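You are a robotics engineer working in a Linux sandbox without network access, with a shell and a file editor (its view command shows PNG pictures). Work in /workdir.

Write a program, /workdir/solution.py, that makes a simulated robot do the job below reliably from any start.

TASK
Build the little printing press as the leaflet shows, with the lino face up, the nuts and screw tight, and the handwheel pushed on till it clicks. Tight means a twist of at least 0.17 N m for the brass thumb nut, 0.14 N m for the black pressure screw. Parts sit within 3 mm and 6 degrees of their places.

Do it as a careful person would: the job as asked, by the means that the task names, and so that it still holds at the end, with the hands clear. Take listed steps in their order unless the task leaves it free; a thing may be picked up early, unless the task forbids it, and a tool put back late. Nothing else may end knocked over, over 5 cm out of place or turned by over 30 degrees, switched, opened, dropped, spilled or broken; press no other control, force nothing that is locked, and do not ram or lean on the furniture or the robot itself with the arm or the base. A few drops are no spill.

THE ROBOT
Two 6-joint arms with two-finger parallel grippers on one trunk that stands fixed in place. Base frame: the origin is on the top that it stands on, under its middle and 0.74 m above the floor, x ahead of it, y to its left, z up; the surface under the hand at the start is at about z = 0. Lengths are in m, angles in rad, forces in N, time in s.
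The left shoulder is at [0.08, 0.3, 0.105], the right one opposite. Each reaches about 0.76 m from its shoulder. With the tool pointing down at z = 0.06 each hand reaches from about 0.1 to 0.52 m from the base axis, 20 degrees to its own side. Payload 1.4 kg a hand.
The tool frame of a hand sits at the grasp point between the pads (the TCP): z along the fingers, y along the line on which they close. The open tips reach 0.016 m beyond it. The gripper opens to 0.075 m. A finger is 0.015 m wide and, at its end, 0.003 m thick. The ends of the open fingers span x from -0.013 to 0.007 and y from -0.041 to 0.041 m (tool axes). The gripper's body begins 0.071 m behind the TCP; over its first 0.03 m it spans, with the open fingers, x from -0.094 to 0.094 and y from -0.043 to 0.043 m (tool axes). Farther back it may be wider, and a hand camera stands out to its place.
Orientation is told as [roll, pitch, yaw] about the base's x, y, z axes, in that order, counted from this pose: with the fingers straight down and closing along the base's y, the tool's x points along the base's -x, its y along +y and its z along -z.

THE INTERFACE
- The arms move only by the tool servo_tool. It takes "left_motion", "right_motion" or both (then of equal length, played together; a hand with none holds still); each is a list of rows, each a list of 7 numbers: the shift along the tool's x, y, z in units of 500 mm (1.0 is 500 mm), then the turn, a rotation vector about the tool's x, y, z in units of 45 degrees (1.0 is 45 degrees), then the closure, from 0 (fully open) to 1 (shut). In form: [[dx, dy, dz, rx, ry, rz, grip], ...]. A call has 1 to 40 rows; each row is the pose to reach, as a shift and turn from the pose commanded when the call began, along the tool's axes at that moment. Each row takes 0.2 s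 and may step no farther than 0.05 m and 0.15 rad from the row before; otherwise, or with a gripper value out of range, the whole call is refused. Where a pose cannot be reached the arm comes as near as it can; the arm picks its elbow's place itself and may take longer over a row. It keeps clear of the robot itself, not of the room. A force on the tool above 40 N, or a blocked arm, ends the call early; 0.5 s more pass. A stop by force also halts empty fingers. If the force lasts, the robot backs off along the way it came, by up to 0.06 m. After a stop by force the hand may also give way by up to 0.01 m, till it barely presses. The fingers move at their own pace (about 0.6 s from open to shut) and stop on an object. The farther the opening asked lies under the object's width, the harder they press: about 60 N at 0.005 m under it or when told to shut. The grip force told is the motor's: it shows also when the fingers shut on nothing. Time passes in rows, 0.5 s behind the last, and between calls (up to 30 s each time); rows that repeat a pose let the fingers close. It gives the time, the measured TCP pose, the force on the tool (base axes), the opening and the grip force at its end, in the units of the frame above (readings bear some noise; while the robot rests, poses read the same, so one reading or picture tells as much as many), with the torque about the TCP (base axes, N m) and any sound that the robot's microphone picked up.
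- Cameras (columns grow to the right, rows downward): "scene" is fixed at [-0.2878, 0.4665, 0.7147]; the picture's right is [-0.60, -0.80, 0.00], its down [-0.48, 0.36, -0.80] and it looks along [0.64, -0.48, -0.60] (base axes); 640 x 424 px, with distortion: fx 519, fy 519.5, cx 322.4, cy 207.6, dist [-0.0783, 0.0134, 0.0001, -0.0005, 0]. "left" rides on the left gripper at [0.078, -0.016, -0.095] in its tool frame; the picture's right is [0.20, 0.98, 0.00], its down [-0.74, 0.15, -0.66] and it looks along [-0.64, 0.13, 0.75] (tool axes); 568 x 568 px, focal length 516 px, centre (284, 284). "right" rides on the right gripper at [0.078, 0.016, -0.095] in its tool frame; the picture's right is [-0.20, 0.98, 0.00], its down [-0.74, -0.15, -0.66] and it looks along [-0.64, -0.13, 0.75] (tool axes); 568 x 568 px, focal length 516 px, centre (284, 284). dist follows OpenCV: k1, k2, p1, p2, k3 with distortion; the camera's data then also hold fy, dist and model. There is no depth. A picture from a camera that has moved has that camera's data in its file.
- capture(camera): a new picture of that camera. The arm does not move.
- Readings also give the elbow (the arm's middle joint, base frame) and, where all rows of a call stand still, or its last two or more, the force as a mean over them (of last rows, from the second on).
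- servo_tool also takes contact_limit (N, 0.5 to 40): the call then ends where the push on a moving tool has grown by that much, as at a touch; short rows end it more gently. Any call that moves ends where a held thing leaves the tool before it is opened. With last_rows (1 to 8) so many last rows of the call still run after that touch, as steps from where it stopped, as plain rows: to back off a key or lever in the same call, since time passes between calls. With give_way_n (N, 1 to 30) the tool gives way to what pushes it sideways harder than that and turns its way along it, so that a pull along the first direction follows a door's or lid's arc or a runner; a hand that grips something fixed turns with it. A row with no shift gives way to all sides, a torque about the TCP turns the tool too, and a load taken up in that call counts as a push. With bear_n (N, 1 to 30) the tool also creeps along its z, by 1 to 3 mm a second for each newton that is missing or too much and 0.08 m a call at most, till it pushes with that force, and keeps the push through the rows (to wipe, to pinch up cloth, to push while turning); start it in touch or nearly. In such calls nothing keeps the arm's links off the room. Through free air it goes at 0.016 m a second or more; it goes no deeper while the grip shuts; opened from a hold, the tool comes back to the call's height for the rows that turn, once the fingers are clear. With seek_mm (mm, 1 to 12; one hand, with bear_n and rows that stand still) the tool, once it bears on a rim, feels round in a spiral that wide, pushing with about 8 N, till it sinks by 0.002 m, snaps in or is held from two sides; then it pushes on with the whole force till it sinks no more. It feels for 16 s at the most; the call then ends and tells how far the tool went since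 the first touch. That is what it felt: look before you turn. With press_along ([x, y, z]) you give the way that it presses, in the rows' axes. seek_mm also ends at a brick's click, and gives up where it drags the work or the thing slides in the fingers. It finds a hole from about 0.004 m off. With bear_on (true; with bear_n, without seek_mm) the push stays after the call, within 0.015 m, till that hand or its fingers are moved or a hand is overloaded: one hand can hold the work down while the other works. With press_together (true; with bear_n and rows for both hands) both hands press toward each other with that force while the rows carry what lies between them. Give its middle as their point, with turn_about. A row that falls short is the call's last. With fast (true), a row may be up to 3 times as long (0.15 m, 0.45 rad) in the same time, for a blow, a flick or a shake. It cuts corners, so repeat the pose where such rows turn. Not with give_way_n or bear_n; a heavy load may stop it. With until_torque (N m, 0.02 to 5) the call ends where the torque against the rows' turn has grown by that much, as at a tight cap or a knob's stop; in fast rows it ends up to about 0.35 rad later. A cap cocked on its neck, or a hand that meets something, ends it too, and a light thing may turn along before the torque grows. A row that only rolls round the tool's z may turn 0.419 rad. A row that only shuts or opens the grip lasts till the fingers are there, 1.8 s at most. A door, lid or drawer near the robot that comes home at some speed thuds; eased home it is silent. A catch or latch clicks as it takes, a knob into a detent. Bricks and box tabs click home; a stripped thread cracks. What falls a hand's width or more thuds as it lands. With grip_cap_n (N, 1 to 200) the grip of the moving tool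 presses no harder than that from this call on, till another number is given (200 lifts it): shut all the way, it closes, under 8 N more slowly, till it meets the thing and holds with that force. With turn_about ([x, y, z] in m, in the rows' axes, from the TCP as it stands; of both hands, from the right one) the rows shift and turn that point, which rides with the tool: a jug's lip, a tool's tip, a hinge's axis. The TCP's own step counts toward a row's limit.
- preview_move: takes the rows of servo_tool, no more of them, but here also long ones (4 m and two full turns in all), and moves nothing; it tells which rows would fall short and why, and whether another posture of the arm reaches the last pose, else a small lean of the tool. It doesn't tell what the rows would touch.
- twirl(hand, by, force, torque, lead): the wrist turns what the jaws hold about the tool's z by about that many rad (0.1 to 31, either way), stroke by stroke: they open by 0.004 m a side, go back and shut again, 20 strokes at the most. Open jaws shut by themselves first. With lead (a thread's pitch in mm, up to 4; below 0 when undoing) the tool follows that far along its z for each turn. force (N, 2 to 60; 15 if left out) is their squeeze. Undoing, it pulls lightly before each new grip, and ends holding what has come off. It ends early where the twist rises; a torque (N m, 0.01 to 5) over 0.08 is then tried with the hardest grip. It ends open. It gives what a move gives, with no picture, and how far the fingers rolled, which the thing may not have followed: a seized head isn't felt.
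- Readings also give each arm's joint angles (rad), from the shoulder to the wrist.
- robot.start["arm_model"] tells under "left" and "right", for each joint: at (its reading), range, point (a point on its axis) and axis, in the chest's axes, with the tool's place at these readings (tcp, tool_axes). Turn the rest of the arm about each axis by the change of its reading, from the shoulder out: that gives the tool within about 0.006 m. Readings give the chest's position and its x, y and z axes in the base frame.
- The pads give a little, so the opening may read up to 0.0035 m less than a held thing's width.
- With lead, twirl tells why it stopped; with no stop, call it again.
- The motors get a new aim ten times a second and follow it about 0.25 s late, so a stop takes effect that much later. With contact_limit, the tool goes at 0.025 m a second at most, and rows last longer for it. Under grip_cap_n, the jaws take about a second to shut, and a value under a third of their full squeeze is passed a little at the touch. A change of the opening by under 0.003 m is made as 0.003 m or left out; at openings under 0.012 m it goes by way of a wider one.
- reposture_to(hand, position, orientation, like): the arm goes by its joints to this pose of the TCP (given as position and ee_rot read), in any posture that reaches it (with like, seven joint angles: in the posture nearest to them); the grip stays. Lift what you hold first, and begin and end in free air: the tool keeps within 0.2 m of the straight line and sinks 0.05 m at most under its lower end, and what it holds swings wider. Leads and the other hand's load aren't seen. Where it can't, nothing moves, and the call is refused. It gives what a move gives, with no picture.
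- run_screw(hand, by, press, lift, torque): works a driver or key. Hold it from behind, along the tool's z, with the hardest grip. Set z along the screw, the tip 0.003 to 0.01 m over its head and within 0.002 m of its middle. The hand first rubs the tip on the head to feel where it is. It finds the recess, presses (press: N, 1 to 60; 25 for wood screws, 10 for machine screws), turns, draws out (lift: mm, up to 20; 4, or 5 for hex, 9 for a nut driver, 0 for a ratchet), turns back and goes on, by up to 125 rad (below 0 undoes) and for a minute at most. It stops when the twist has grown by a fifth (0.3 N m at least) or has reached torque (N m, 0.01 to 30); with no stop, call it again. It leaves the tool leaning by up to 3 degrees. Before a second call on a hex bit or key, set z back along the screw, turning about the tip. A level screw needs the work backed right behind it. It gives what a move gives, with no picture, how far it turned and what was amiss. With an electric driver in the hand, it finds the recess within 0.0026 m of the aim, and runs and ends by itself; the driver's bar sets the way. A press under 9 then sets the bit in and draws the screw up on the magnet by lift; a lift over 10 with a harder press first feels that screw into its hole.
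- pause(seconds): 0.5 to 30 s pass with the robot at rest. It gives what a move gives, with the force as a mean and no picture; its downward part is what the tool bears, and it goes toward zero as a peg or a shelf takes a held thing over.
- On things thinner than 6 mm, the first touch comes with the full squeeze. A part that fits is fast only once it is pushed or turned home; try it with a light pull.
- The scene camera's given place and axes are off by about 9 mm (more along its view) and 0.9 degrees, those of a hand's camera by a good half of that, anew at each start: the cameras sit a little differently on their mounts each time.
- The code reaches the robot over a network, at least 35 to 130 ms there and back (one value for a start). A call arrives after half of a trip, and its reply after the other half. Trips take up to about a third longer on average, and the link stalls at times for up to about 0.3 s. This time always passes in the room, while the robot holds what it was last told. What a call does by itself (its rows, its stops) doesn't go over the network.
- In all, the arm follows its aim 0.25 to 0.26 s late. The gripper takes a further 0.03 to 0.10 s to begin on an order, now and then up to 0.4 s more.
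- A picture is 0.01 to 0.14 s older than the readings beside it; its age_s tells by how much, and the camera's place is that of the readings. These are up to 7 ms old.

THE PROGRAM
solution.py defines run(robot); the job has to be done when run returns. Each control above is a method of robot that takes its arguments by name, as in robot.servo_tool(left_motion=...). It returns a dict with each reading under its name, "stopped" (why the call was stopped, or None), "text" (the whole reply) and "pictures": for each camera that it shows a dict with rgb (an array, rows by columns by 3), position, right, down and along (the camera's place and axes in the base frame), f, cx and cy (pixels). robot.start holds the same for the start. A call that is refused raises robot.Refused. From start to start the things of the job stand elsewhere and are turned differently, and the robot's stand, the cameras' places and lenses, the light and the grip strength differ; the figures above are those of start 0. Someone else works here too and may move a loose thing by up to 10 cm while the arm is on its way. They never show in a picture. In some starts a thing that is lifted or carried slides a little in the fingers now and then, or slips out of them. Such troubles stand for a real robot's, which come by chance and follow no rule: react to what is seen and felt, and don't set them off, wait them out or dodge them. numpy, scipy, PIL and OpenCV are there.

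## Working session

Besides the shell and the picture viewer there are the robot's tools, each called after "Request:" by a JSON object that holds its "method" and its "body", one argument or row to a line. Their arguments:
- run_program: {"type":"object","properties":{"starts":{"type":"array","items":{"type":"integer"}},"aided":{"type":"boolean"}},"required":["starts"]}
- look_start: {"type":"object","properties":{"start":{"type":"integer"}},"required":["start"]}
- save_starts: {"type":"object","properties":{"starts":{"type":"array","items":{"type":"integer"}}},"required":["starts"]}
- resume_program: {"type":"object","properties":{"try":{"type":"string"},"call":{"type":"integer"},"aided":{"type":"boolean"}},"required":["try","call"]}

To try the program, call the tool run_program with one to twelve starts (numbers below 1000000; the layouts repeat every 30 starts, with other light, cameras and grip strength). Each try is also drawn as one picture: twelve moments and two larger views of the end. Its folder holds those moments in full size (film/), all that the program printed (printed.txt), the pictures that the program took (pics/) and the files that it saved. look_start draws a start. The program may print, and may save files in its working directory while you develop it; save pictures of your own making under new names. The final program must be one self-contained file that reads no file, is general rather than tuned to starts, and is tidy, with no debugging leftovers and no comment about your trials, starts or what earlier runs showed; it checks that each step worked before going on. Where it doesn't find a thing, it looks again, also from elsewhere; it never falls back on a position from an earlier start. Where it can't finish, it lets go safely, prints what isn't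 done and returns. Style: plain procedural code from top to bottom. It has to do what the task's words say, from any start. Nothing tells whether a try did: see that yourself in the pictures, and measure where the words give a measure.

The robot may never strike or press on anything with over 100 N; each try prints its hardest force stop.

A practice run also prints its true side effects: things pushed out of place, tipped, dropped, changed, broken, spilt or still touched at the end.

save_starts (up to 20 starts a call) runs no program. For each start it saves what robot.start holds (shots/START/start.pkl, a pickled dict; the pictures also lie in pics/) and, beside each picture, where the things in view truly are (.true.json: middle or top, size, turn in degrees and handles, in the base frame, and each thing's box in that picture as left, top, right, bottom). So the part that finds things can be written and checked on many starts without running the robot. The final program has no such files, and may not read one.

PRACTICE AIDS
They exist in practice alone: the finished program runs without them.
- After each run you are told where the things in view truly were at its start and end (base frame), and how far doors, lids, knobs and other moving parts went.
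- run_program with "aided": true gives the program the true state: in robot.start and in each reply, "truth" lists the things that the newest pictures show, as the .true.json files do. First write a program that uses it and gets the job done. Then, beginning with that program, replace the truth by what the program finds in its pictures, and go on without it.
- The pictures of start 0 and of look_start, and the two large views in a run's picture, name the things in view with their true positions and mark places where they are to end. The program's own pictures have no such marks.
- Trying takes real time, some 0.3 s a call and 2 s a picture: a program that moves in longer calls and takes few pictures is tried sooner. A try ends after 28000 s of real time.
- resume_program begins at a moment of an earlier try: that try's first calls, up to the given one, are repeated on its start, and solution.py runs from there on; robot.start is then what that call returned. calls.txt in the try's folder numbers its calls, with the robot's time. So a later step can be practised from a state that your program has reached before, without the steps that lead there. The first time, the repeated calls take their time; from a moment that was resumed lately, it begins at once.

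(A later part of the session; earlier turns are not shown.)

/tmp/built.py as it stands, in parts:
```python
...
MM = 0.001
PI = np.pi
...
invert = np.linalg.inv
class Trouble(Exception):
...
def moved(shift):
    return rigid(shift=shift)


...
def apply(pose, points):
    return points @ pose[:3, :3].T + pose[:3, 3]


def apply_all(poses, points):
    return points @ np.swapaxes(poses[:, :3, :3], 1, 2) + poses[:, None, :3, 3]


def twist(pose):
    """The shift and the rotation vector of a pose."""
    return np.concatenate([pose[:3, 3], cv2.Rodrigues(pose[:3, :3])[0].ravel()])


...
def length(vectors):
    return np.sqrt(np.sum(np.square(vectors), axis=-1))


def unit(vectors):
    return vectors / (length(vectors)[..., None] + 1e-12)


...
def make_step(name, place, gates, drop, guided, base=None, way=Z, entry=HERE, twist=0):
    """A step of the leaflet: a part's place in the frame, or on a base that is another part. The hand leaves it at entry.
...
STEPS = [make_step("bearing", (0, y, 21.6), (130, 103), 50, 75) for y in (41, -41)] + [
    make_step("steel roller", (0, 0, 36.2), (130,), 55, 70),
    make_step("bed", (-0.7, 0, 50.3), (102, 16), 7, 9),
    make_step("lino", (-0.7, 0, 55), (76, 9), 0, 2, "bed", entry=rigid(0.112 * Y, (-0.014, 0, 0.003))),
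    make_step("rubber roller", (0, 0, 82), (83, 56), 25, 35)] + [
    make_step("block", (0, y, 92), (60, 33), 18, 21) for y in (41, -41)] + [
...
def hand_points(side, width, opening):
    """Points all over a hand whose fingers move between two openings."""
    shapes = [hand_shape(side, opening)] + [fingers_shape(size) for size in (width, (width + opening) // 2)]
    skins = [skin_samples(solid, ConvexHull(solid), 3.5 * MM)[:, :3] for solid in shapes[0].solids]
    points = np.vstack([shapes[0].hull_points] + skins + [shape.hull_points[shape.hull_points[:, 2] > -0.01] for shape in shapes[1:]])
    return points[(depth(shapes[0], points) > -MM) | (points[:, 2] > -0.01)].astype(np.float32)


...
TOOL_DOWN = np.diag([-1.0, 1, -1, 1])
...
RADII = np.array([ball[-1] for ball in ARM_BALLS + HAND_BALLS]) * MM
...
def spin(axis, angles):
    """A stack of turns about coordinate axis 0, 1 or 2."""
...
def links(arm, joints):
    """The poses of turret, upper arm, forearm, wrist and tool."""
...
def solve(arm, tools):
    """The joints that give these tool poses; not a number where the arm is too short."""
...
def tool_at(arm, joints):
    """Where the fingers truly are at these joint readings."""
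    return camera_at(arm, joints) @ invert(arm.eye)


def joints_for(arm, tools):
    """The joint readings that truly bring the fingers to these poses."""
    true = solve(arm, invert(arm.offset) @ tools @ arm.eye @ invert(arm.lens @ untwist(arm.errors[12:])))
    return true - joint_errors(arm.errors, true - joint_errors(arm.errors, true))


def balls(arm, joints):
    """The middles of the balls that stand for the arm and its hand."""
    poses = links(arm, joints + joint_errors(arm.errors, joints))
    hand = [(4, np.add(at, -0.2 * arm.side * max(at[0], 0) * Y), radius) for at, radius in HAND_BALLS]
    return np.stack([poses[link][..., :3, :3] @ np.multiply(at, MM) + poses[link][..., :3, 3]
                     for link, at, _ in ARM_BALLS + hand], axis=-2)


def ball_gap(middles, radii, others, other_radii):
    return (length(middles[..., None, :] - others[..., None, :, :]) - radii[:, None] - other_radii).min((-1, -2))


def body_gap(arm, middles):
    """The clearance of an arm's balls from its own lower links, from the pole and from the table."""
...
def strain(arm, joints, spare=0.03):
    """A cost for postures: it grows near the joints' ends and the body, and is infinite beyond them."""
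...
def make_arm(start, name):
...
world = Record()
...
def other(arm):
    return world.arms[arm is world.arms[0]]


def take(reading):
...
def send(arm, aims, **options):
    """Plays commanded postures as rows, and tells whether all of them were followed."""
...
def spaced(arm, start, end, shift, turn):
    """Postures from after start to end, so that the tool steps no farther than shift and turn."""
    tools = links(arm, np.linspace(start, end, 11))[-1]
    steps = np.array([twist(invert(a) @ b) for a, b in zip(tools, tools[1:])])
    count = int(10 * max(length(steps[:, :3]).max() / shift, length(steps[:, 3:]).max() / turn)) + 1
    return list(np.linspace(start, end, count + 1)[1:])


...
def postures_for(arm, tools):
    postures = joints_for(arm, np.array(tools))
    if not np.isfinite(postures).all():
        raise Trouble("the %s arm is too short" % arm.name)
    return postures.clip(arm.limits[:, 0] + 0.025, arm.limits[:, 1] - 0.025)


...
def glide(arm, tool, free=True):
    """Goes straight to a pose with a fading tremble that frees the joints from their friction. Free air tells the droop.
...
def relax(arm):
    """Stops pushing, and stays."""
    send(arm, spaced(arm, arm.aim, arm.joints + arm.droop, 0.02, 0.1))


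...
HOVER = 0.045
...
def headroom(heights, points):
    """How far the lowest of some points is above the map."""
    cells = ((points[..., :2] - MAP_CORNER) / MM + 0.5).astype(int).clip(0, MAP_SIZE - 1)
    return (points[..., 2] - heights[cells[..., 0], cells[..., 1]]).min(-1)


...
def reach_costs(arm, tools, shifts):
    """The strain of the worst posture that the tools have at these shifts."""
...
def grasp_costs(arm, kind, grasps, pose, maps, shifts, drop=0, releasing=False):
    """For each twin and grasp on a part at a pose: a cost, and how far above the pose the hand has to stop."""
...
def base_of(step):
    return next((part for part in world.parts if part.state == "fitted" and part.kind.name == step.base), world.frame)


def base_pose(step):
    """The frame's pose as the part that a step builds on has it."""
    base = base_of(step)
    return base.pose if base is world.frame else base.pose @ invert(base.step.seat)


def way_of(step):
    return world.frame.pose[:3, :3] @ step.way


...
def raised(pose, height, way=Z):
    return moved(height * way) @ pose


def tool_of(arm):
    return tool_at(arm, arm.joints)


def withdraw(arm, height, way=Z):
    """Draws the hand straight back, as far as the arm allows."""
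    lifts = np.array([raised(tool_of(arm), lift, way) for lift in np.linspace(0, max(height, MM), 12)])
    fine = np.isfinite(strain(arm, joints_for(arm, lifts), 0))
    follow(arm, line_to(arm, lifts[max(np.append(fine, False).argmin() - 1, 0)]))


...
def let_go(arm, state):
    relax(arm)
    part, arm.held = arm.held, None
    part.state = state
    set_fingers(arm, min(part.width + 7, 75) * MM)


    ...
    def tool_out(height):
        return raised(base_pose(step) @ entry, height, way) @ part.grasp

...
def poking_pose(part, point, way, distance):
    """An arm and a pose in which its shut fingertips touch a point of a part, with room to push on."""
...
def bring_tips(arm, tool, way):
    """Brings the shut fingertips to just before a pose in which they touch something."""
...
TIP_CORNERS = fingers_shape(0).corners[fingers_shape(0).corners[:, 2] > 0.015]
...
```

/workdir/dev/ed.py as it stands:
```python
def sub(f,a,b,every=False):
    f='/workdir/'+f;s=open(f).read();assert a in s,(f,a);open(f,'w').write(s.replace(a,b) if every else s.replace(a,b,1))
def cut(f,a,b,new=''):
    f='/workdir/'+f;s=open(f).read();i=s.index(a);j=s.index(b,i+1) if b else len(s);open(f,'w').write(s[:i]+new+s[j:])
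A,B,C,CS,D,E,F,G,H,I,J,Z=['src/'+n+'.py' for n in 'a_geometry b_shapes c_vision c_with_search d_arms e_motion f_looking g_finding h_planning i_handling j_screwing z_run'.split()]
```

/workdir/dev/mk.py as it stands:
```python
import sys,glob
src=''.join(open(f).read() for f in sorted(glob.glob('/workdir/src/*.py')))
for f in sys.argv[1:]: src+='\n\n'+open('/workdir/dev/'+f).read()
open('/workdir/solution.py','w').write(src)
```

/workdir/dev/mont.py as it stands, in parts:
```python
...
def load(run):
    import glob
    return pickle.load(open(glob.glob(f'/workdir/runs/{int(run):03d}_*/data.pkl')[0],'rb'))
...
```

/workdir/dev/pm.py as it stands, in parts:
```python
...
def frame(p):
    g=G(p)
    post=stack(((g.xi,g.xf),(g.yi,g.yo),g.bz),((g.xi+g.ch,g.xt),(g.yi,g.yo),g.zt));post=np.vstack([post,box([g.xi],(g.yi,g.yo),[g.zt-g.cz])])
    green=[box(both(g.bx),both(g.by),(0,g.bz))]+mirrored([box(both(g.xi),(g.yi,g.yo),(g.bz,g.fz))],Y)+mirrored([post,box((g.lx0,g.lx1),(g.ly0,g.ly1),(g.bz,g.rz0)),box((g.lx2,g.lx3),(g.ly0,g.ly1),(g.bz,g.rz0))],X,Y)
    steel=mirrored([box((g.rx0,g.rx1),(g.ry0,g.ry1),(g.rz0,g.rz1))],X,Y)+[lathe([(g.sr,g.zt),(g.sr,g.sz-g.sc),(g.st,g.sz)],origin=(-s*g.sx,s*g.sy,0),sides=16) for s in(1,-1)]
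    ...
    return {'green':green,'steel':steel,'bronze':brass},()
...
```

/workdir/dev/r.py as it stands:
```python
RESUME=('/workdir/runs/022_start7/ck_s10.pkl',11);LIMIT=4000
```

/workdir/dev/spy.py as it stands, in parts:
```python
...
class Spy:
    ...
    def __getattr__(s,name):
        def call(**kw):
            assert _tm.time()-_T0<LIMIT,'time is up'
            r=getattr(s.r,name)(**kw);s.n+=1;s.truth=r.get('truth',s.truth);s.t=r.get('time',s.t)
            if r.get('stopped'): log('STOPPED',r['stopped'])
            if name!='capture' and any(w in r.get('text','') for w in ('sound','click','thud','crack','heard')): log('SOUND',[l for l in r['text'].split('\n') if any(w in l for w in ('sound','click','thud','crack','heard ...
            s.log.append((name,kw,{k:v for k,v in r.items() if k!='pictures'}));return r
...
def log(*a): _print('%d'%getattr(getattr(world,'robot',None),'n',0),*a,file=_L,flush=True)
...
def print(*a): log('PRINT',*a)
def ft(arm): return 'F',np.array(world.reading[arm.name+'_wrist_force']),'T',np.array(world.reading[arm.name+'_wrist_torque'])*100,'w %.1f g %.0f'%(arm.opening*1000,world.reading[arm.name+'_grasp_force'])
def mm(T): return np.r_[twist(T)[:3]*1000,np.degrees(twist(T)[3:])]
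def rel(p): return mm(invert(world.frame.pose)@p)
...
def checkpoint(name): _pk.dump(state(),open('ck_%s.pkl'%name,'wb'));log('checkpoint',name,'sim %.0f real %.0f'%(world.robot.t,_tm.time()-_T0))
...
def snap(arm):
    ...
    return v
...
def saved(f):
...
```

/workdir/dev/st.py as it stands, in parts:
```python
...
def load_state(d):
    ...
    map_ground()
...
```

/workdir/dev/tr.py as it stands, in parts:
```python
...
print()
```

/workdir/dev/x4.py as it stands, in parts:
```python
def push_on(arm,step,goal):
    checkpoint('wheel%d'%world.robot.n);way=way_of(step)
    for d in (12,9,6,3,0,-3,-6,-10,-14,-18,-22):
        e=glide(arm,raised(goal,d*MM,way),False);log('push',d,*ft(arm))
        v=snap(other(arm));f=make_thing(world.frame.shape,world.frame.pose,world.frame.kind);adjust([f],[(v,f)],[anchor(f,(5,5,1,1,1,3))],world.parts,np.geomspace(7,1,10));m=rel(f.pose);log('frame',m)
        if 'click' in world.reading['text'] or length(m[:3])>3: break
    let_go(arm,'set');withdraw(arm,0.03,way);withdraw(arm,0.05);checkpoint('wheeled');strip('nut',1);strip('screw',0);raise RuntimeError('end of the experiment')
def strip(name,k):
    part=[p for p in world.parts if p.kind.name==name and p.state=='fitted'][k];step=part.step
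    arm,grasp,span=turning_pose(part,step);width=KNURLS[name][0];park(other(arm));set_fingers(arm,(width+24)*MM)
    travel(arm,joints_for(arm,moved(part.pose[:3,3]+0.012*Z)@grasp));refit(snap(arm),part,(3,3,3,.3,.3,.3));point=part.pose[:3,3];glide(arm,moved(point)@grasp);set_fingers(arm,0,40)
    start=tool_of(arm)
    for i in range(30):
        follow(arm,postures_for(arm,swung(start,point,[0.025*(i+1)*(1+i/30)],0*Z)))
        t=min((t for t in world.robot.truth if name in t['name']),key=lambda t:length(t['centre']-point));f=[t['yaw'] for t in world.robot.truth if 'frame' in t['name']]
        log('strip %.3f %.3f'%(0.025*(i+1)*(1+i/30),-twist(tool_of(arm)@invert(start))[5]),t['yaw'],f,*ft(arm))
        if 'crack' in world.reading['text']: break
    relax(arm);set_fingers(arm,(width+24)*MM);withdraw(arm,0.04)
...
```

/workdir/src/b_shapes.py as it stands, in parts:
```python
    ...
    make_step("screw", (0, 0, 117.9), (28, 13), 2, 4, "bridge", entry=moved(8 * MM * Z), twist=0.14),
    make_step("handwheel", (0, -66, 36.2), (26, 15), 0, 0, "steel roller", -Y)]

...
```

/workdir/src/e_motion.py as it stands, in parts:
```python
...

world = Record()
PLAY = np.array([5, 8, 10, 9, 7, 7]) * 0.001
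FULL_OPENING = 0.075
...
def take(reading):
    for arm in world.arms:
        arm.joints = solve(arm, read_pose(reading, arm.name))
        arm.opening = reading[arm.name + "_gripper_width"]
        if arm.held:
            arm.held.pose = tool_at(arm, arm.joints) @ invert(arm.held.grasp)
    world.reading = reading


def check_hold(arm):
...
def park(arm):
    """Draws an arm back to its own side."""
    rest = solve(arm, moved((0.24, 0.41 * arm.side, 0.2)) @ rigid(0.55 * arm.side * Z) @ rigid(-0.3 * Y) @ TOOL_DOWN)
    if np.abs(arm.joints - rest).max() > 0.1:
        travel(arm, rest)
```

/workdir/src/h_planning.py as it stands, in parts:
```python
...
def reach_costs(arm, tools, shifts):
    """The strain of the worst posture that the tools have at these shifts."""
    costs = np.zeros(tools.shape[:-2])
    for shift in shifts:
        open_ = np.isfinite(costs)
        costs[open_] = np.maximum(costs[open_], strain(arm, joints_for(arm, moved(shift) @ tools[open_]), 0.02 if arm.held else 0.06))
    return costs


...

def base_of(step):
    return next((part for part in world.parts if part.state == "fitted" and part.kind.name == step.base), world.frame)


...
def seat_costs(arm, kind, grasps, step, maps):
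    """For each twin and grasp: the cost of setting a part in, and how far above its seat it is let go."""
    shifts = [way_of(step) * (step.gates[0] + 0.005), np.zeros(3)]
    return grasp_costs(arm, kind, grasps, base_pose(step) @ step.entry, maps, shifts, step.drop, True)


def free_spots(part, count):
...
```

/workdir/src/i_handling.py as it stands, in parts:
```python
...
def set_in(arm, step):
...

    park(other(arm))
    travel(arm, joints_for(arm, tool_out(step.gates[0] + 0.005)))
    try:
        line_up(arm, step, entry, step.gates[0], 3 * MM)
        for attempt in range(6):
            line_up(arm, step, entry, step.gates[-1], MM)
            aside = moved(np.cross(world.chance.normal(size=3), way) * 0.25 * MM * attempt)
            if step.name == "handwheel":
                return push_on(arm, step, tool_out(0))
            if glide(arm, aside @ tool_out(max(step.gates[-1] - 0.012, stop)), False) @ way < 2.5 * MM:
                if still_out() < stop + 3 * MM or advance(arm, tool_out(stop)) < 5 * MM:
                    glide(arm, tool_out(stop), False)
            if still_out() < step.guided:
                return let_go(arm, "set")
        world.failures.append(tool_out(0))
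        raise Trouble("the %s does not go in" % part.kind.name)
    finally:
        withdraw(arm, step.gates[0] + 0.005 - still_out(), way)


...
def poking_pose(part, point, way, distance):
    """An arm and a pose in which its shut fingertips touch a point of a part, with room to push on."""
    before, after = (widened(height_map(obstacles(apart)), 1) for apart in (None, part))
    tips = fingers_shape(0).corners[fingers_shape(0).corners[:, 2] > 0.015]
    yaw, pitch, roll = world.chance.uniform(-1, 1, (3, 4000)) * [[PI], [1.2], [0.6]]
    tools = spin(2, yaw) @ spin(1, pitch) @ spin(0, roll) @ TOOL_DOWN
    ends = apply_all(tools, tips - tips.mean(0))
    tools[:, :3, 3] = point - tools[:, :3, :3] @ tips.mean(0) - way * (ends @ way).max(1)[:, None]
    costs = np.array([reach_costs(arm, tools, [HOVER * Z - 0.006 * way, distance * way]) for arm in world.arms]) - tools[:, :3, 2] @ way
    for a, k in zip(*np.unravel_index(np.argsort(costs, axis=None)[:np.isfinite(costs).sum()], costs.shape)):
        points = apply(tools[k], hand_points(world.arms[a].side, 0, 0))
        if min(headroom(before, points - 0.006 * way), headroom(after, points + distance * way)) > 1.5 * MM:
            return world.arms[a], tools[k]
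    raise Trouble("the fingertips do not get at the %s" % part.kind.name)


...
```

```bash
cd /workdir/dev; python - <<'EOF'
from ed import *
sub(B,'make_step("handwheel", (0, -66, 36.2), (26, 15), 0, 0, "steel roller", -Y)]','make_step("handwheel", (0, -66, 36.2), (28, 18), 0, 0, way=-Y)]')
sub(I,'''    costs = np.array([reach_costs(arm, tools, [HOVER * Z - 0.006 * way, distance * way]) for arm in world.arms]) - tools[:, :3, 2] @ way
    for a, k in zip(*np.unravel_index(np.argsort(costs, axis=None)[:np.isfinite(costs).sum()], costs.shape)):
        points = apply(tools[k], hand_points(world.arms[a].side, 0, 0))
        if min(headroom(before, points - 0.006 * way), headroom(after, points + distance * way)) > 1.5 * MM:
            return world.arms[a], tools[k]
''','''    arms = [arm for arm in world.arms if not arm.held]
    costs = np.array([reach_costs(arm, tools, [HOVER * Z - 0.006 * way, distance * way]) for arm in arms]) - 2 * tools[:, :3, 2] @ way
    for a, k in zip(*np.unravel_index(np.argsort(costs, axis=None)[:np.isfinite(costs).sum()], costs.shape)):
        points = apply(tools[k], hand_points(arms[a].side, 0, 0))
        if min(headroom(before, points - 0.006 * way), headroom(after, points + distance * way)) > 1.5 * MM:
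            return arms[a], tools[k]
''')
sub(H,'''    costs = np.zeros(tools.shape[:-2])
    for shift in shifts:
        open_ = np.isfinite(costs)
        costs[open_] = np.maximum(costs[open_], strain(arm, joints_for(arm, moved(shift) @ tools[open_]), 0.02 if arm.held else 0.06))
''','''    costs, partner = np.zeros(tools.shape[:-2]), other(arm)
    for shift in shifts:
        open_ = np.isfinite(costs)
        joints = joints_for(arm, moved(shift) @ tools[open_])
        if partner.held:
            joints[~(ball_gap(balls(arm, joints), RADII, balls(partner, partner.joints), RADII) > 0.03)] = np.nan
        costs[open_] = np.maximum(costs[open_], strain(arm, joints, 0.02 if arm.held else 0.06))
''')
sub(E,"    if np.abs(arm.joints - rest).max() > 0.1:","    if np.abs(arm.joints - rest).max() > 0.1 and not arm.held:")
sub(E,'"""Draws an arm back to its own side."""','"""Draws an arm with an empty hand back to its own side."""')
cut('dev/x4.py','def push_on','def strip','')
EOF
cat > /workdir/src/j_wheel.py <<'EOF'


# ---------------------------------------------------------------- pushing the handwheel on

STIFFNESS = np.array([80, 80, 80, 10, 10, 4])


def bear(arm, tools, point, force):
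    """Goes through poses, with the commands so far ahead that the hand pushes on a point (in its axes) with a force."""
    places = apply_all(tool_at(arm, arm.joints + 1e-4 * np.eye(7)[:, :6]), point[None])[:, 0]
    aims = postures_for(arm, tools) + arm.droop + (places[:6] - places[6]) @ force / 1e-4 / STIFFNESS
    return send(arm, spaced(arm, arm.aim, aims[0], 0.004, 0.03) + list(aims[1:]))


def steady_press(way):
    """Bears down on the bridge with the free hand's fingertips, leaning against a push. Gives that arm."""
    bridge = base_of(STEPS[-2])
    way = unit(-Z - 0.42 * way)
    arm, tool = poking_pose(bridge, apply(world.frame.pose, np.array([4, 42, 131.9]) * MM), way, 0)
    bring_tips(arm, tool, way)
    bear(arm, [tool] * 3, TIP_CORNERS.mean(0), 4 * way)
    bear(arm, [tool_of(arm)] * 3, TIP_CORNERS.mean(0), 27 * way)
    return arm


def push_on(arm, step, tool):
    way, hub = -way_of(step), apply(invert(arm.held.grasp), np.zeros(3))
    across = np.cross(way, Z)
    def out(): return (tool - tool_of(arm))[:3, 3] @ way
    def show(*a): log('push',*a,(tool_of(arm)-tool)[:3,3]*1000,mm(invert(tool)@tool_of(arm))[3:],ft(arm)[1],*[(np.array(t['centre'])*1000).round().astype(int) for t in world.robot.truth if t['name'] in('red handwheel','steel roller','press frame')])
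    checkpoint('wheel')
    glide(arm, raised(tool, -0.011, way), False);show('gate')
    for radius in (0, 2, 3, 4, 5, 6, 7, 8):
        turns = np.linspace(0, 2 * PI, 17)[:, None]
        shifts = radius * MM * (np.cos(turns) * across + np.sin(turns) * Z) - min(out(), 0.01) * way
        bear(arm, [moved(shift) @ tool for shift in shifts], hub, 4 * way);show('circle',radius)
        if out() < 6 * MM:
            break
    bear(arm, [raised(tool, -out(), way)] * 2, hub, 3 * way);show('centre')
    snap(other(arm));checkpoint('entered')
    helper = steady_press(way);log('steady',*ft(helper));show('steady')
    for force in range(6, 34, 3):
        bear(arm, [raised(tool, -out(), way)] * 3, hub, force * way);show('force',force)
        if "click" in world.reading["text"]:
            break
    snap(arm)
    bear(arm, [raised(tool, -out(), way)] * 3, hub, 0 * way);show('relaxed')
    bear(helper, [tool_of(helper)] * 2, hub, 0 * way);withdraw(helper, 0.05)
    bear(arm, [raised(tool, -out(), way)] * 3, hub, -3 * way);show('pull')
    let_go(arm,'set');withdraw(arm,0.06);raise RuntimeError('end')
EOF
cd /workdir; echo "RESUME=('/workdir/runs/023_start7/ck_s12.pkl',13);LIMIT=2000" > dev/r.py; python dev/mk.py spy.py x4.py r.py
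cat > /tmp/q.py <<'EOF'
import sys;sys.path.insert(0,'/workdir/dev')
from st import *
load_state(pickle.load(open('/workdir/runs/023_start7/ck_wheel1092.pkl','rb')))
bridge = base_of(STEPS[-2]);way=unit(-Z-0.42*Y)
arm,tool=poking_pose(bridge, apply(world.frame.pose, np.array([4, 42, 131.9]) * MM), way, 0)
print(arm.name,rel(tool),tool[:3,2],joints_for(arm,tool))
places = apply_all(tool_at(arm, joints_for(arm,tool) + 1e-4 * np.eye(7)[:, :6]), TIP_CORNERS.mean(0)[None])[:, 0];print((places[:6] - places[6]) @ way*27 / 1e-4 / STIFFNESS)
EOF
python /tmp/q.py
```

```text
left [  0.7  48.3 146.8 120.3  93.6  -9.3] [ 0.181 -0.433 -0.883] [-0.809  0.147  1.596  0.957  1.761  0.977]
[-0.037  0.123  0.085  0.038  0.145 -0.055]
```

Request:
{"method": "resume_program", "body": {
  "try": "023_start7",
  "call": 1065,
  "aided": true
}}

```text
start 7: the program ran to its end; ended at 2801 s after 60 calls; force stops 0; side effects: none; picture: runs/024_start7/film.png
truly, at the start (base frame, m): bronze fork bearing middle [0.254, 0.158, 0.024], turned 93.0 degrees; black pressure block middle [0.38, 0.337, 0.014], turned 165.0 degrees; bronze fork bearing middle [0.2, 0.057, 0.024], turned 19.0 degrees; black pressure block middle [0.304, 0.07, 0.014], turned 124.0 degrees; steel roller middle [0.21, -0.237, 0.026], turned 156.0 degrees; press bed middle [0.34, 0.27, 0.021], turned -90.0 degrees; black rubber roller middle [0.3, -0.225, 0.026], turned 176.0 degrees; steel yoke middle [0.35, 0.135, 0.021], turned -90.0 degrees; green bridge plate middle [0.404, -0.148, 0.013], turned 8.0 degrees; brass thumb nut middle [0.455, -0.351, 0.013], turned -178.0 degrees; brass thumb nut middle [0.398, -0.389, 0.013], turned 95.0 degrees; black pressure screw middle [0.258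, 0.2, 0.021], turned 98.0 degrees; red handwheel middle [0.276, -0.342, 0.034], turned -180.0 degrees; press frame middle [0.33, -0.03, 0.079], turned -90.0 degrees; blue postcard pack middle [0.612, -0.46, 0.011], turned -93.0 degrees; press parts board middle [0.31, -0.03, 0.015], turned -90.0 degrees
truly, at the end (base frame, m): bronze fork bearing middle [0.331, 0.013, 0.046], turned 90.0 degrees; black pressure block middle [0.331, -0.069, 0.106], turned 90.0 degrees; bronze fork bearing middle [0.33, -0.069, 0.046], turned -91.0 degrees; steel roller middle [0.331, -0.039, 0.042], turned 55.0 degrees; press bed middle [0.334, -0.028, 0.061], turned -90.0 degrees; lino block middle [0.334, -0.028, 0.068], turned 90.0 degrees; black rubber roller middle [0.331, -0.028, 0.088], turned 0.0 degrees; green bridge plate middle [0.33, -0.028, 0.135], turned 90.0 degrees; brass thumb nut middle [0.349, -0.069, 0.145], turned -133.0 degrees; brass thumb nut middle [0.313, 0.013, 0.145], turned 112.0 degrees; black pressure screw middle [0.33, -0.028, 0.149], turned 137.0 degrees; red handwheel middle [0.33, -0.1, 0.042], turned 179.0 degrees; press frame middle [0.331, -0.028, 0.079], turned -90.0 degrees; press parts board middle [0.31, -0.029, 0.015], turned -90.0 degrees; press leaflet middle [0.577, 0.002, 0.133], turned -91.0 degrees; blue postcard pack middle [0.612, -0.46, 0.011], turned -93.0 degrees
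                      ~~~~~^^^^^^^^^^^
  File "solution.py", line 2226, in steps
    try: fit_part(step)
         ~~~~~~~~^^^^^^
  File "solution.py", line 2113, in fit_part
    set_in(arm, step)
    ~~~~~~^^^^^^^^^^^
  File "solution.py", line 1846, in set_in
    return push_on(arm, step, tool_out(0))
  File "solution.py", line 2071, in push_on
    let_go(arm,'set');withdraw(arm,0.06);raise RuntimeError('end')
                                         ^^^^^^^^^^^^^^^^^^^^^^^^^
RuntimeError: end

real 428 s cpu 13 s calls 1125
```

```bash
cd /workdir; W=200 dev/lg 024:7 1065 1300 "PRINT|SOUND|STOP|push|steady|measure|poke|Error" | sed 's/; the comm.*//'
```

```text
1084 measure 0.87/0.93:0.83 0.96/0.74:0.73 [0.2 -94.5 37.8 -0.8 15.3 -0.2] grasp [0.1 -7.6 2.1]
1087 measure 0.93/0.93:0.85 0.93/0.71:0.72 [-0.4 -84.2 36.8 -0.2 14.1 0] grasp [0.1 -7.8 1.4]
1090 measure 0.94/0.93:0.84 0.89/0.71:0.77 [-0.7 -84 35.9 -0.1 14.6 0.1] grasp [0.1 -7.8 1.4]
1091 push gate [-0.1 -10.9 0.3] [-0 -0.1 -0.3] [-0.8 0 -1.3] [331 -42 42] [331 -115 41] [331 -30 79]
1092 push circle 0 [0.2 -6.5 2.1] [-0.1 0.8 -0.6] [0.8 -1.9 -0.7] [331 -41 42] [331 -111 43] [331 -30 79]
1093 push circle 2 [0.2 -0.8 1.7] [-0 1.1 -0.8] [-4.2 -0.5 -2.5] [331 -41 42] [331 -105 42] [331 -30 79]
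1094 push centre [-0.7 0.9 1.2] [0 0.9 -0.7] [-2.3 -2.6 -1.4] [331 -41 42] [331 -104 42] [331 -30 79]
1095 poke left 0 [0.8 49.3 147.3] [0.2 -0.4 -0.9]
1105 steady F [-0.4 8.6 21] T [0 -23 12] w 0.0 g 38
1105 push steady [-0.4 1.2 1.2] [0.1 0.8 -0.7] [-1.7 -2.3 -1.9] [331 -41 42] [331 -103 42] [331 -29 79]
1106 push force 6 [0 2.4 1.6] [0 0.9 -0.4] [-0.9 -6.3 -0.5] [331 -41 42] [331 -103 42] [331 -30 79]
1107 push force 9 [-0.4 3.5 1.7] [0.1 0.9 -0.1] [1.3 -9 -1] [331 -41 42] [331 -103 42] [331 -30 79]
1108 push force 12 [-0.9 4.1 1.9] [0.3 1 -0.1] [-0.8 -12.6 -1.4] [331 -41 42] [330 -102 42] [331 -30 79]
1109 push force 15 [-1.1 4.7 2.3] [0.3 1.1 -0] [1 -15.7 -0.3] [331 -40 42] [330 -102 42] [331 -29 79]
1110 SOUND ['heard: snap']
1110 push force 18 [-1.7 6.3 2.4] [0.4 1.1 -0.1] [0.7 -17.7 -0.3] [331 -40 42] [330 -101 42] [331 -29 79]
1111 push force 21 [-2 7.1 2.6] [0.5 1.2 -0.1] [-2.1 -21.7 -1.9] [331 -40 42] [330 -101 42] [331 -29 79]
1112 push force 24 [-2.3 8 3.1] [0.6 1.3 -0.2] [-3.2 -24.1 -2.1] [331 -40 42] [330 -101 42] [331 -29 79]
1113 push force 27 [-2.5 8.8 3.5] [0.7 1.4 -0.3] [-3.6 -27 -2.6] [331 -40 42] [330 -101 42] [331 -29 79]
1114 push force 30 [-2.6 9.8 3.6] [0.6 1.4 -0.3] [-1.8 -29.8 -2.1] [331 -40 42] [330 -101 42] [331 -29 79]
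1115 push force 33 [-2.7 13.1 4.1] [0.5 1.6 -1] [-1.8 -31.5 -2.6] [331 -39 42] [330 -100 42] [331 -28 79]
1118 push relaxed [-1.4 7.6 0.7] [0.2 -0.3 -0.1] [-2.1 -4.9 0.2] [331 -39 42] [330 -100 42] [331 -28 79]
1121 push pull [-0.6 4.9 0.4] [0 -0.5 0.1] [-1.2 1.4 -0.7] [331 -39 42] [330 -100 42] [331 -28 79]
```

```bash
cd /workdir/dev; python - <<'EOF'
from ed import *
W='src/j_wheel.py'
sub(W,'''if "click" in world.reading["text"]:''','''if "snap" in world.reading["text"]:''')
cut(W,"    snap(arm)\n    bear(arm, [raised(tool, -out(), way)] * 3, hub, 0 * way)",None,'''    bear(arm, [raised(tool, -out(), way)] * 3, hub, 0 * way);show('relaxed');snap(arm)
    held=out()
    for force in (1,2,3,4,5,6,7,8,10,12,14,17,20):
        bear(arm, [raised(tool, -held, way)] * 3, hub, -force * way);show('pull',force)
        if out()-held>0.018: break
    bear(arm, [raised(tool, -out(), way)] * 3, hub, 0 * way);show('relaxed')
    bear(helper, [tool_of(helper)] * 2, hub, 0 * way);withdraw(helper, 0.05)
    let_go(arm,'set');withdraw(arm,0.06);raise RuntimeError('end')
''')
sub('dev/spy.py',"('sound','click','thud','crack','heard')): log","('heard',)): log")
EOF
cd /workdir; python dev/mk.py spy.py x4.py r.py; dev/lg 021:7 0 520 "seat (steel|bed|lino|rubber)"; cd dev; python tr.py 021:7 "steel roller" 150 520 0 0.035 | tr '|' '\n' | awk '{print $1,$2,$3,$4}' | uniq -f1 | tr '\n' '|'
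```

```text
189 seat steel roller True 0.71/0.69/0.69 [0.2 0.2 36.3 -0.1 -0 0.1]
225 seat bed True 0.74/0.64/0.88 [0.9 -0.2 50.1 0.7 0.1 0]
321 seat lino True 0.60/0.45/0.64 [2.9 0.4 55.2 0.5 0.5 0.4]
353 seat rubber roller True 0.91/0.49/0.93 [0.7 -0.3 82.1 0.3 0 -0.3]
163 209 -229 58|165 331 -38 165|166 332 -42 168|171 329 -41 167|174 329 -42 169|177 329 -42 160|178 330 -43 134|179 330 -43 115|180 330 -43 99|181 335 -42 86|182 334 -42 84|183 335 -42 85|184 331 -42 42|   |
```

Request:
{"method": "resume_program", "body": {
  "try": "023_start7",
  "call": 1065,
  "aided": true
}}

```text
start 7: the program ran to its end; ended at 2805 s after 66 calls; force stops 0; side effects: none; picture: runs/025_start7/film.png
truly, at the start (base frame, m): bronze fork bearing middle [0.254, 0.158, 0.024], turned 93.0 degrees; black pressure block middle [0.38, 0.337, 0.014], turned 165.0 degrees; bronze fork bearing middle [0.2, 0.057, 0.024], turned 19.0 degrees; black pressure block middle [0.304, 0.07, 0.014], turned 124.0 degrees; steel roller middle [0.21, -0.237, 0.026], turned 156.0 degrees; press bed middle [0.34, 0.27, 0.021], turned -90.0 degrees; black rubber roller middle [0.3, -0.225, 0.026], turned 176.0 degrees; steel yoke middle [0.35, 0.135, 0.021], turned -90.0 degrees; green bridge plate middle [0.404, -0.148, 0.013], turned 8.0 degrees; brass thumb nut middle [0.455, -0.351, 0.013], turned -178.0 degrees; brass thumb nut middle [0.398, -0.389, 0.013], turned 95.0 degrees; black pressure screw middle [0.258, 0.2, 0.021], turned 98.0 degrees; red handwheel middle [0.276, -0.342, 0.034], turned -180.0 degrees; press frame middle [0.33, -0.03, 0.079], turned -90.0 degrees; blue postcard pack middle [0.612, -0.46, 0.011], turned -93.0 degrees; press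 parts board middle [0.31, -0.03, 0.015], turned -90.0 degrees
truly, at the end (base frame, m): black pressure block middle [0.331, -0.073, 0.106], turned 90.0 degrees; bronze fork bearing middle [0.33, -0.073, 0.046], turned -90.0 degrees; steel roller middle [0.331, -0.044, 0.042], turned 0.0 degrees; press bed middle [0.334, -0.032, 0.061], turned -90.0 degrees; lino block middle [0.334, -0.032, 0.068], turned 90.0 degrees; green bridge plate middle [0.33, -0.032, 0.135], turned 90.0 degrees; brass thumb nut middle [0.349, -0.073, 0.145], turned -133.0 degrees; brass thumb nut middle [0.313, 0.009, 0.145], turned 112.0 degrees; black pressure screw middle [0.33, -0.032, 0.149], turned 137.0 degrees; red handwheel middle [0.331, -0.105, 0.042], turned 0.0 degrees; press frame middle [0.331, -0.032, 0.079], turned -90.0 degrees; press parts board middle [0.31, -0.031, 0.015], turned -90.0 degrees; press leaflet middle [0.577, 0.002, 0.133], turned -91.0 degrees; blue postcard pack middle [0.612, -0.46, 0.011], turned -93.0 degrees; folded red t-shirt middle [0.26, -0.561, 0.01], turned -91.0 degrees; folded red t-shirt middle [0.25, -0.565, 0.031], turned -89.0 degrees
                      ~~~~~^^^^^^^^^^^
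  File "solution.py", line 2229, in steps
    try: fit_part(step)
         ~~~~~~~~^^^^^^
  File "solution.py", line 2116, in fit_part
    set_in(arm, step)
    ~~~~~~^^^^^^^^^^^
  File "solution.py", line 1846, in set_in
    return push_on(arm, step, tool_out(0))
  File "solution.py", line 2074, in push_on
    let_go(arm,'set');withdraw(arm,0.06);raise RuntimeError('end')
                                         ^^^^^^^^^^^^^^^^^^^^^^^^^
RuntimeError: end

real 512 s cpu 11 s calls 1131
```

```bash
cd /workdir; W=200 dev/lg 025:7 1105 1300 "PRINT|SOUND|STOP|push|steady|Error" | sed 's/; the comm.*//'
```

```text
1105 push force 6 [-0.2 1.8 -0.1] [0.2 0.6 -0.2] [1.2 -4.1 -1.7] [331 -41 42] [331 -103 42] [331 -30 79]
1106 push force 9 [-0.8 2.6 0.4] [0.3 0.7 -0.2] [-0.7 -8.3 -2.4] [331 -41 42] [331 -103 42] [331 -30 79]
1107 push force 12 [-1.1 3.3 0.5] [0.5 0.8 -0.1] [-1.9 -11.1 -1.3] [331 -41 42] [330 -103 42] [331 -30 79]
1108 push force 15 [-1.7 4.2 0.8] [0.5 0.8 -0] [-3.4 -15.1 -1.6] [331 -41 42] [330 -103 42] [331 -30 79]
1109 SOUND ['heard: snap']
1109 push force 18 [-1.8 5.8 1.1] [0.5 0.9 -0.1] [-1 -17.8 -1.8] [331 -41 42] [330 -102 42] [331 -30 79]
1110 push relaxed [-1.3 2.3 -0.8] [0.4 0.1 0.4] [2.5 -2.9 -0.5] [331 -41 42] [330 -102 42] [331 -30 79]
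1112 push pull 1 [-1.3 0.8 -0.8] [0.4 0.1 0.6] [0.5 -0.6 -1] [331 -41 42] [330 -102 42] [331 -30 79]
1113 push pull 2 [-1 -0 -0.9] [0.4 -0 0.6] [1.6 0.4 -1.7] [331 -41 42] [330 -102 42] [331 -30 79]
1114 push pull 3 [-0.9 -0.4 -1] [0.4 -0.1 0.7] [-0.5 0.6 -0.3] [331 -41 42] [330 -102 42] [331 -30 79]
1115 push pull 4 [-0.8 -0.8 -1.2] [0.3 -0.2 0.7] [1.7 1.9 -0.4] [331 -41 42] [330 -102 42] [331 -30 79]
1116 push pull 5 [-1 -1.6 -1.6] [0.3 -0.3 0.6] [0.3 3.2 0] [331 -42 42] [330 -103 42] [331 -30 79]
1117 push pull 6 [-0.8 -2.9 -2] [0.2 -0.5 0.8] [0.4 2.2 -0.3] [331 -43 42] [330 -104 42] [331 -30 79]
1118 push pull 7 [-0.7 -3.2 -2.2] [0.3 -0.6 0.8] [-1.6 3.6 -0.2] [331 -43 42] [330 -104 42] [331 -30 79]
1119 push pull 8 [-0.7 -3.5 -2] [0.2 -0.7 0.7] [1.5 5 0.1] [331 -43 42] [330 -104 42] [331 -30 79]
1120 push pull 10 [-0.6 -4 -2.2] [0.3 -0.7 0.7] [-0.4 5.1 -0.6] [331 -43 42] [330 -104 42] [331 -30 79]
1121 push pull 12 [-0.4 -4.7 -2.3] [0.1 -0.8 0.8] [2.4 7.8 0.8] [331 -43 42] [330 -104 42] [331 -31 79]
1122 push pull 14 [-0.1 -5 -2.6] [0.1 -1 0.7] [0.4 8.1 1.1] [331 -44 42] [330 -105 42] [331 -31 79]
1123 push pull 17 [-0.1 -5.8 -2.5] [0.1 -1.1 0.8] [-0.8 10.7 -0.3] [331 -44 42] [330 -105 42] [331 -31 79]
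1124 push pull 20 [0.1 -6.7 -2.8] [-0 -1.4 0.8] [1 14.5 0.6] [331 -44 42] [330 -105 42] [331 -31 79]
1125 push relaxed [-0.4 -3.4 -0.5] [0.2 -0.2 -0.2] [-1.3 2.5 -1.5] [331 -45 42] [330 -105 42] [331 -32 79]
```

```bash
cd /workdir/dev; cat > /workdir/src/j_wheel.py <<'EOF'


# ---------------------------------------------------------------- pushing the handwheel on

STIFFNESS = np.array([80, 80, 80, 10, 10, 4])


def bear(arm, tools, point, force):
    """Goes through poses with the commands so far ahead that the hand pushes on one of its points with a force."""
    places = apply_all(tool_at(arm, arm.joints + 1e-4 * np.eye(7)[:, :6]), point[None])[:, 0]
    aims = postures_for(arm, tools) + arm.droop + (places[:6] - places[6]) / 1e-4 @ force / STIFFNESS
    send(arm, spaced(arm, arm.aim, aims[0], 0.004, 0.03) + list(aims[1:]))


def steady_press(way):
    """Bears down on the bridge with the free hand's fingertips, leaning against a push. Gives that hand's arm."""
    way = unit(-Z - 0.42 * way)
    arm, tool = poking_pose(fitted("bridge"), apply(world.frame.pose, np.array([4, 42, 131.9]) * MM), way, 0)
    bring_tips(arm, tool, way)
    bear(arm, [tool] * 3, TIP_CORNERS.mean(0), 4 * way)
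    bear(arm, [tool_of(arm)] * 3, TIP_CORNERS.mean(0), 27 * way)
    return arm


def push_on(arm, tool, way):
    """Feels the held handwheel onto its shaft and pushes ever harder till it clicks. Tells whether it did."""
    hub = invert(arm.held.grasp)[:3, 3]

    def out():
        return (tool - tool_of(arm))[:3, 3] @ way

    def push(force):
        bear(arm, [raised(tool, -out(), way)] * 3, hub, force * way)

    world.clicked = False
    glide(arm, raised(tool, -0.011, way), False)
    turns = np.linspace(0, 2 * PI, 17)[:, None]
    circle = np.cos(turns) * np.cross(way, Z) + np.sin(turns) * Z
    for radius in (0, 2, 3, 4, 5, 6, 7, 8):
        bear(arm, [moved(shift) @ tool for shift in radius * MM * circle - min(out(), 0.01) * way], hub, 4 * way)
        if out() < 6 * MM:
            break
    else:
        push(0)
        return False
    push(3)
    helper = steady_press(way)
    try:
        for force in range(6, 34, 3):
            push(force)
            if world.clicked:
                break
        push(0)
    finally:
        relax(helper)
        withdraw(helper, HOVER)
    return world.clicked
EOF
python - <<'EOF'
from ed import *
sub(E,"    world.reading = reading\n",'''    world.reading = reading
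    world.clicked |= any(word in reading["text"].partition("heard:")[2] for word in ("click", "snap"))
''')
sub(E,"world = Record()\n","world = Record(clicked=False)\n")
sub(I,'''            if step.name == "handwheel":
                return push_on(arm, step, tool_out(0))
''','''            if step.name == "handwheel":
                if push_on(arm, aside @ tool_out(0), -way):
                    return let_go(arm, "set")
                continue
''')
sub(H,'''def base_of(step):
    return next((part for part in world.parts if part.state == "fitted" and part.kind.name == step.base), world.frame)
''','''def fitted(name):
    return next((part for part in world.parts if part.state == "fitted" and part.kind.name == name), None)


def base_of(step):
    return fitted(step.base) or world.frame
''')
sub(H,'''    shifts = [way_of(step) * (step.gates[0] + 0.005), np.zeros(3)]
    return grasp_costs(arm, kind, grasps, base_pose(step) @ step.entry, maps, shifts, step.drop, True)
''','''    shifts = [way_of(step) * (step.gates[0] + 0.005), np.zeros(3)]
    costs, stops = grasp_costs(arm, kind, grasps, base_pose(step) @ step.entry, maps, shifts, step.drop, True)
    return np.where(arm.side * step.way[1] < 0, np.inf, costs), stops
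''')
EOF
python -c "
import pickle;print(list(pickle.load(open('/workdir/shots/7/start.pkl','rb')).keys()))"; cat refus.py | head -30; python refus.py 2>&1 | tail -30 | cut -c1-220
```

```text
['stopped', 'text', 'time', 'left_position', 'left_ee_rot', 'left_wrist_force', 'left_wrist_torque', 'left_gripper_width', 'left_grasp_force', 'left_joint angles', 'left_elbow', 'right_position', 'right_ee_rot', 'right_wrist_force', 'right_wrist_torque', 'right_gripper_width', 'right_grasp_force', 'right_joint angles', 'right_elbow', 'chest position', 'chest axes', 'pictures', 'arm_model']
from st import *
import re
np.set_printoptions(precision=2,suppress=True,linewidth=200)
for d in sorted(glob.glob('/workdir/runs/%s*/calls.pkl'%sys.argv[1])):
    L=pickle.load(open(d,'rb'));ck=glob.glob(d[:-9]+'ck_cal.pkl')
    if not ck: continue
    load_state(pickle.load(open(ck[0],'rb')))
    for i,(name,kw,r) in enumerate(L):
        t=r.get('text','')
        if 'would meet' in t or 'out of reach' in t:
            for a in world.arms: a.joints=solve(a,read_pose(r,a.name))
            a=world.arms['left_motion' not in kw];b=other(a);m,o=balls(a,a.joints),balls(b,b.joints)
            g=length(m[:,None]-o)-RADII[:,None]-RADII;k=np.unravel_index(g.argmin(),g.shape)
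            print(d[14:26],i+1,a.name,a.joints,'other %.0f'%(g.min()*1000),tuple(map(int,k)),'body %.0f'%(body_gap(a,m)*1000),t[:t.index('time:')][-170:].replace('\n',' '))
Traceback (most recent call last):
  File "/workdir/dev/refus.py", line 4, in <module>
    for d in sorted(glob.glob('/workdir/runs/%s*/calls.pkl'%sys.argv[1])):
                                                            ~~~~~~~~^^^
IndexError: list index out of range
```

```bash
cd /workdir/dev; python refus.py 021 2>&1 | tail -30 | cut -c1-250; grep -n "preview" *.py | head -5 | cut -c1-200
```

```text
021_start17/ 59 right [ 1.51  0.43  1.07  0.81  2.24 -1.6 ] other 40 (12, 7) body 115 
021_start7/c 232 left [-0.35 -0.2   2.57  1.16  2.14 -0.97] other 366 (23, 0) body 12 
021_start7/c 234 left [-0.35 -0.2   2.57  1.16  2.14 -0.97] other 366 (23, 0) body 12 
021_start7/c 241 left [-0.35 -0.22  2.57  1.14  2.15 -0.98] other 364 (23, 0) body 15 
021_start7/c 243 left [-0.35 -0.22  2.57  1.14  2.15 -0.98] other 364 (23, 0) body 15 
021_start7/c 252 left [-1.19 -0.51  2.53  1.    1.98  1.19] other 315 (12, 6) body 30 
021_start7/c 260 left [-0.37 -0.22  2.56  1.17  2.12 -1.  ] other 366 (23, 0) body 13 
021_start7/c 262 left [-0.37 -0.22  2.56  1.17  2.12 -1.  ] other 366 (23, 0) body 13 
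021_start7/c 547 right [0.98 0.36 1.23 1.33 1.97 1.19] other -2 (25, 22) body 170 
021_start7/c 555 right [0.98 0.32 1.29 1.26 1.95 1.06] other 5 (25, 21) body 160 
021_start7/c 561 right [0.98 0.35 1.25 1.33 1.93 1.14] other 1 (25, 21) body 163 
021_start7/c 567 right [0.98 0.33 1.3  1.28 1.93 1.08] other 8 (25, 21) body 158 
021_start7/c 1090 left [-0.71 -0.54  2.19  1.53  0.9   0.7 ] other 388 (12, 6) body 58 
021_start8/c 187 left [-1.51  0.85  1.26  1.    0.84  1.64] other -9 (12, 1) body 52 
021_start8/c 188 left [-1.51  0.85  1.26  1.    0.84  1.64] other -9 (12, 1) body 52 
```

```bash
cd /workdir; cat > dev/x6.py <<'EOF'
def explore(robot):
    rng=np.random.default_rng(1);world.robot=robot;world.arms=[make_arm(robot.start,n) for n in('left','right')];take(robot.start);out=[]
    for arm in world.arms:
        here=links(arm,arm.joints)[-1];n=400000
        P=np.c_[rng.uniform(0.02,0.3,n),rng.uniform(-0.12,0.5,n)*arm.side,rng.uniform(0.015,0.2,n)]
        T=spin(2,rng.uniform(-PI,PI,n))@spin(1,rng.uniform(0,1.2,n))@spin(2,rng.uniform(-PI,PI,n))@TOOL_DOWN;T[:,:3,3]=P
        Q=solve(arm,T);Q=Q[(np.minimum(Q-arm.limits[:,0],arm.limits[:,1]-Q)>0.05).all(1)&(np.abs(Q[:,0])<1.9)][:30000];g=body_gap(arm,balls(arm,Q))
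        safe,bad=Q[g>0.05],Q[(g<-0.012)&(g>-0.03)]
        for q1 in bad[:330]:
            q0=safe[length((safe-q1)*[1,1,1,.7,.5,.3]).argmin()];path=np.vstack([np.linspace(arm.joints,q0,9)[1:],np.linspace(q0,q1,25)[1:]])
            steps=[twist(p) for p in invert(here)@links(arm,path)[-1]];rows=[[*(s[:3]/0.5).tolist(),*(s[3:]/(PI/4)).tolist(),0.5] for s in steps]
            try: t=robot.preview_move(**{arm.name+'_motion':rows})['text']
            except robot.Refused as e: t='REFUSED '+str(e)
            out.append((arm.name,path,t))
    _pk.dump(out,open('prev.pkl','wb'))
run=saved(explore)
EOF
python dev/mk.py spy.py x6.py
```

```text
(no output)
```

Request:
{"method": "run_program", "body": {
  "starts": [7],
  "aided": true
}}

```text
start 7: the program ran to its end; ended at 65 s after 660 calls; force stops 0; side effects: none; picture: runs/026_start7/film.png
truly, at the start (base frame, m): bronze fork bearing middle [0.254, 0.158, 0.024], turned 93.0 degrees; black pressure block middle [0.38, 0.337, 0.014], turned 165.0 degrees; bronze fork bearing middle [0.2, 0.057, 0.024], turned 19.0 degrees; black pressure block middle [0.304, 0.07, 0.014], turned 124.0 degrees; steel roller middle [0.21, -0.237, 0.026], turned 156.0 degrees; press bed middle [0.34, 0.27, 0.021], turned -90.0 degrees; black rubber roller middle [0.3, -0.225, 0.026], turned 176.0 degrees; steel yoke middle [0.35, 0.135, 0.021], turned -90.0 degrees; green bridge plate middle [0.404, -0.148, 0.013], turned 8.0 degrees; brass thumb nut middle [0.455, -0.351, 0.013], turned -178.0 degrees; brass thumb nut middle [0.398, -0.389, 0.013], turned 95.0 degrees; black pressure screw middle [0.258, 0.2, 0.021], turned 98.0 degrees; red handwheel middle [0.276, -0.342, 0.034], turned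 -180.0 degrees; press frame middle [0.33, -0.03, 0.079], turned -90.0 degrees; blue postcard pack middle [0.612, -0.46, 0.011], turned -93.0 degrees; press parts board middle [0.31, -0.03, 0.015], turned -90.0 degrees
truly, at the end (base frame, m): bronze fork bearing middle [0.254, 0.158, 0.024], turned 93.0 degrees; black pressure block middle [0.38, 0.337, 0.014], turned 165.0 degrees; bronze fork bearing middle [0.2, 0.057, 0.024], turned 19.0 degrees; black pressure block middle [0.304, 0.07, 0.014], turned 124.0 degrees; steel roller middle [0.21, -0.237, 0.026], turned 156.0 degrees; press bed middle [0.34, 0.27, 0.021], turned -90.0 degrees; black rubber roller middle [0.3, -0.225, 0.026], turned 176.0 degrees; steel yoke middle [0.35, 0.135, 0.021], turned -90.0 degrees; green bridge plate middle [0.404, -0.148, 0.013], turned 8.0 degrees; brass thumb nut middle [0.455, -0.351, 0.013], turned -178.0 degrees; brass thumb nut middle [0.398, -0.389, 0.013], turned 95.0 degrees; black pressure screw middle [0.258, 0.2, 0.021], turned 98.0 degrees; red handwheel middle [0.276, -0.342, 0.034], turned -180.0 degrees; press frame middle [0.33, -0.03, 0.079], turned -90.0 degrees; blue postcard pack middle [0.612, -0.46, 0.011], turned -93.0 degrees; press parts board middle [0.31, -0.03, 0.015], turned -90.0 degrees
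real 144 s cpu 5 s calls 660
```

```bash
cd /workdir; python - <<'EOF'
import pickle,re,collections
O=pickle.load(open('runs/026_start7/prev.pkl','rb'))
C=collections.Counter(re.sub(r'[-0-9.]+','#',t)[:330] for _,_,t in O)
for t,n in C.most_common(7): print(n,t)
print(O[3][2])
EOF
```

```text
125 every row is in reach
21 left hand would fall short: row #, #, #, #, #, #, # (row #: the arm would meet the robot's body; short by # m and # rad; no clear posture reaches the last pose from here; it does with the tool turned by [#, #, #] rad about the base axes)
21 right hand would fall short: row #, #, #, #, # (row #: the arm would meet the robot's body; short by # m and # rad; no clear posture reaches the last pose from here; it does with the tool turned by [#, #, #] rad about the base axes)
19 right hand would fall short: row #, #, #, #, #, # (row #: the arm would meet the robot's body; short by # m and # rad; no clear posture reaches the last pose from here; it does with the tool turned by [#, #, #] rad about the base axes)
18 left hand would fall short: row #, #, #, # (row #: the arm would meet the robot's body; short by # m and # rad; no clear posture reaches the last pose from here; it does with the tool turned by [#, #, #] rad about the base axes)
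18 left hand would fall short: row #, #, #, #, # (row #: the arm would meet the robot's body; short by # m and # rad; no clear posture reaches the last pose from here; it does with the tool turned by [#, #, #] rad about the base axes)
18 right hand would fall short: row #, #, #, #, #, #, #, #, # (row #: the arm would meet the robot's body; short by # m and # rad; no clear posture reaches the last pose from here; it does with the tool turned by [#, #, #] rad about the base axes)
left hand would fall short: row 25, 26, 27, 28, 29, 30, 31, 32 (row 25: the arm would meet the robot's body; short by 0.005 m and 0.052 rad; no clear posture reaches the last pose from here; it does with the tool turned by [0.087, 0.192, 0.157] rad about the base axes)
```

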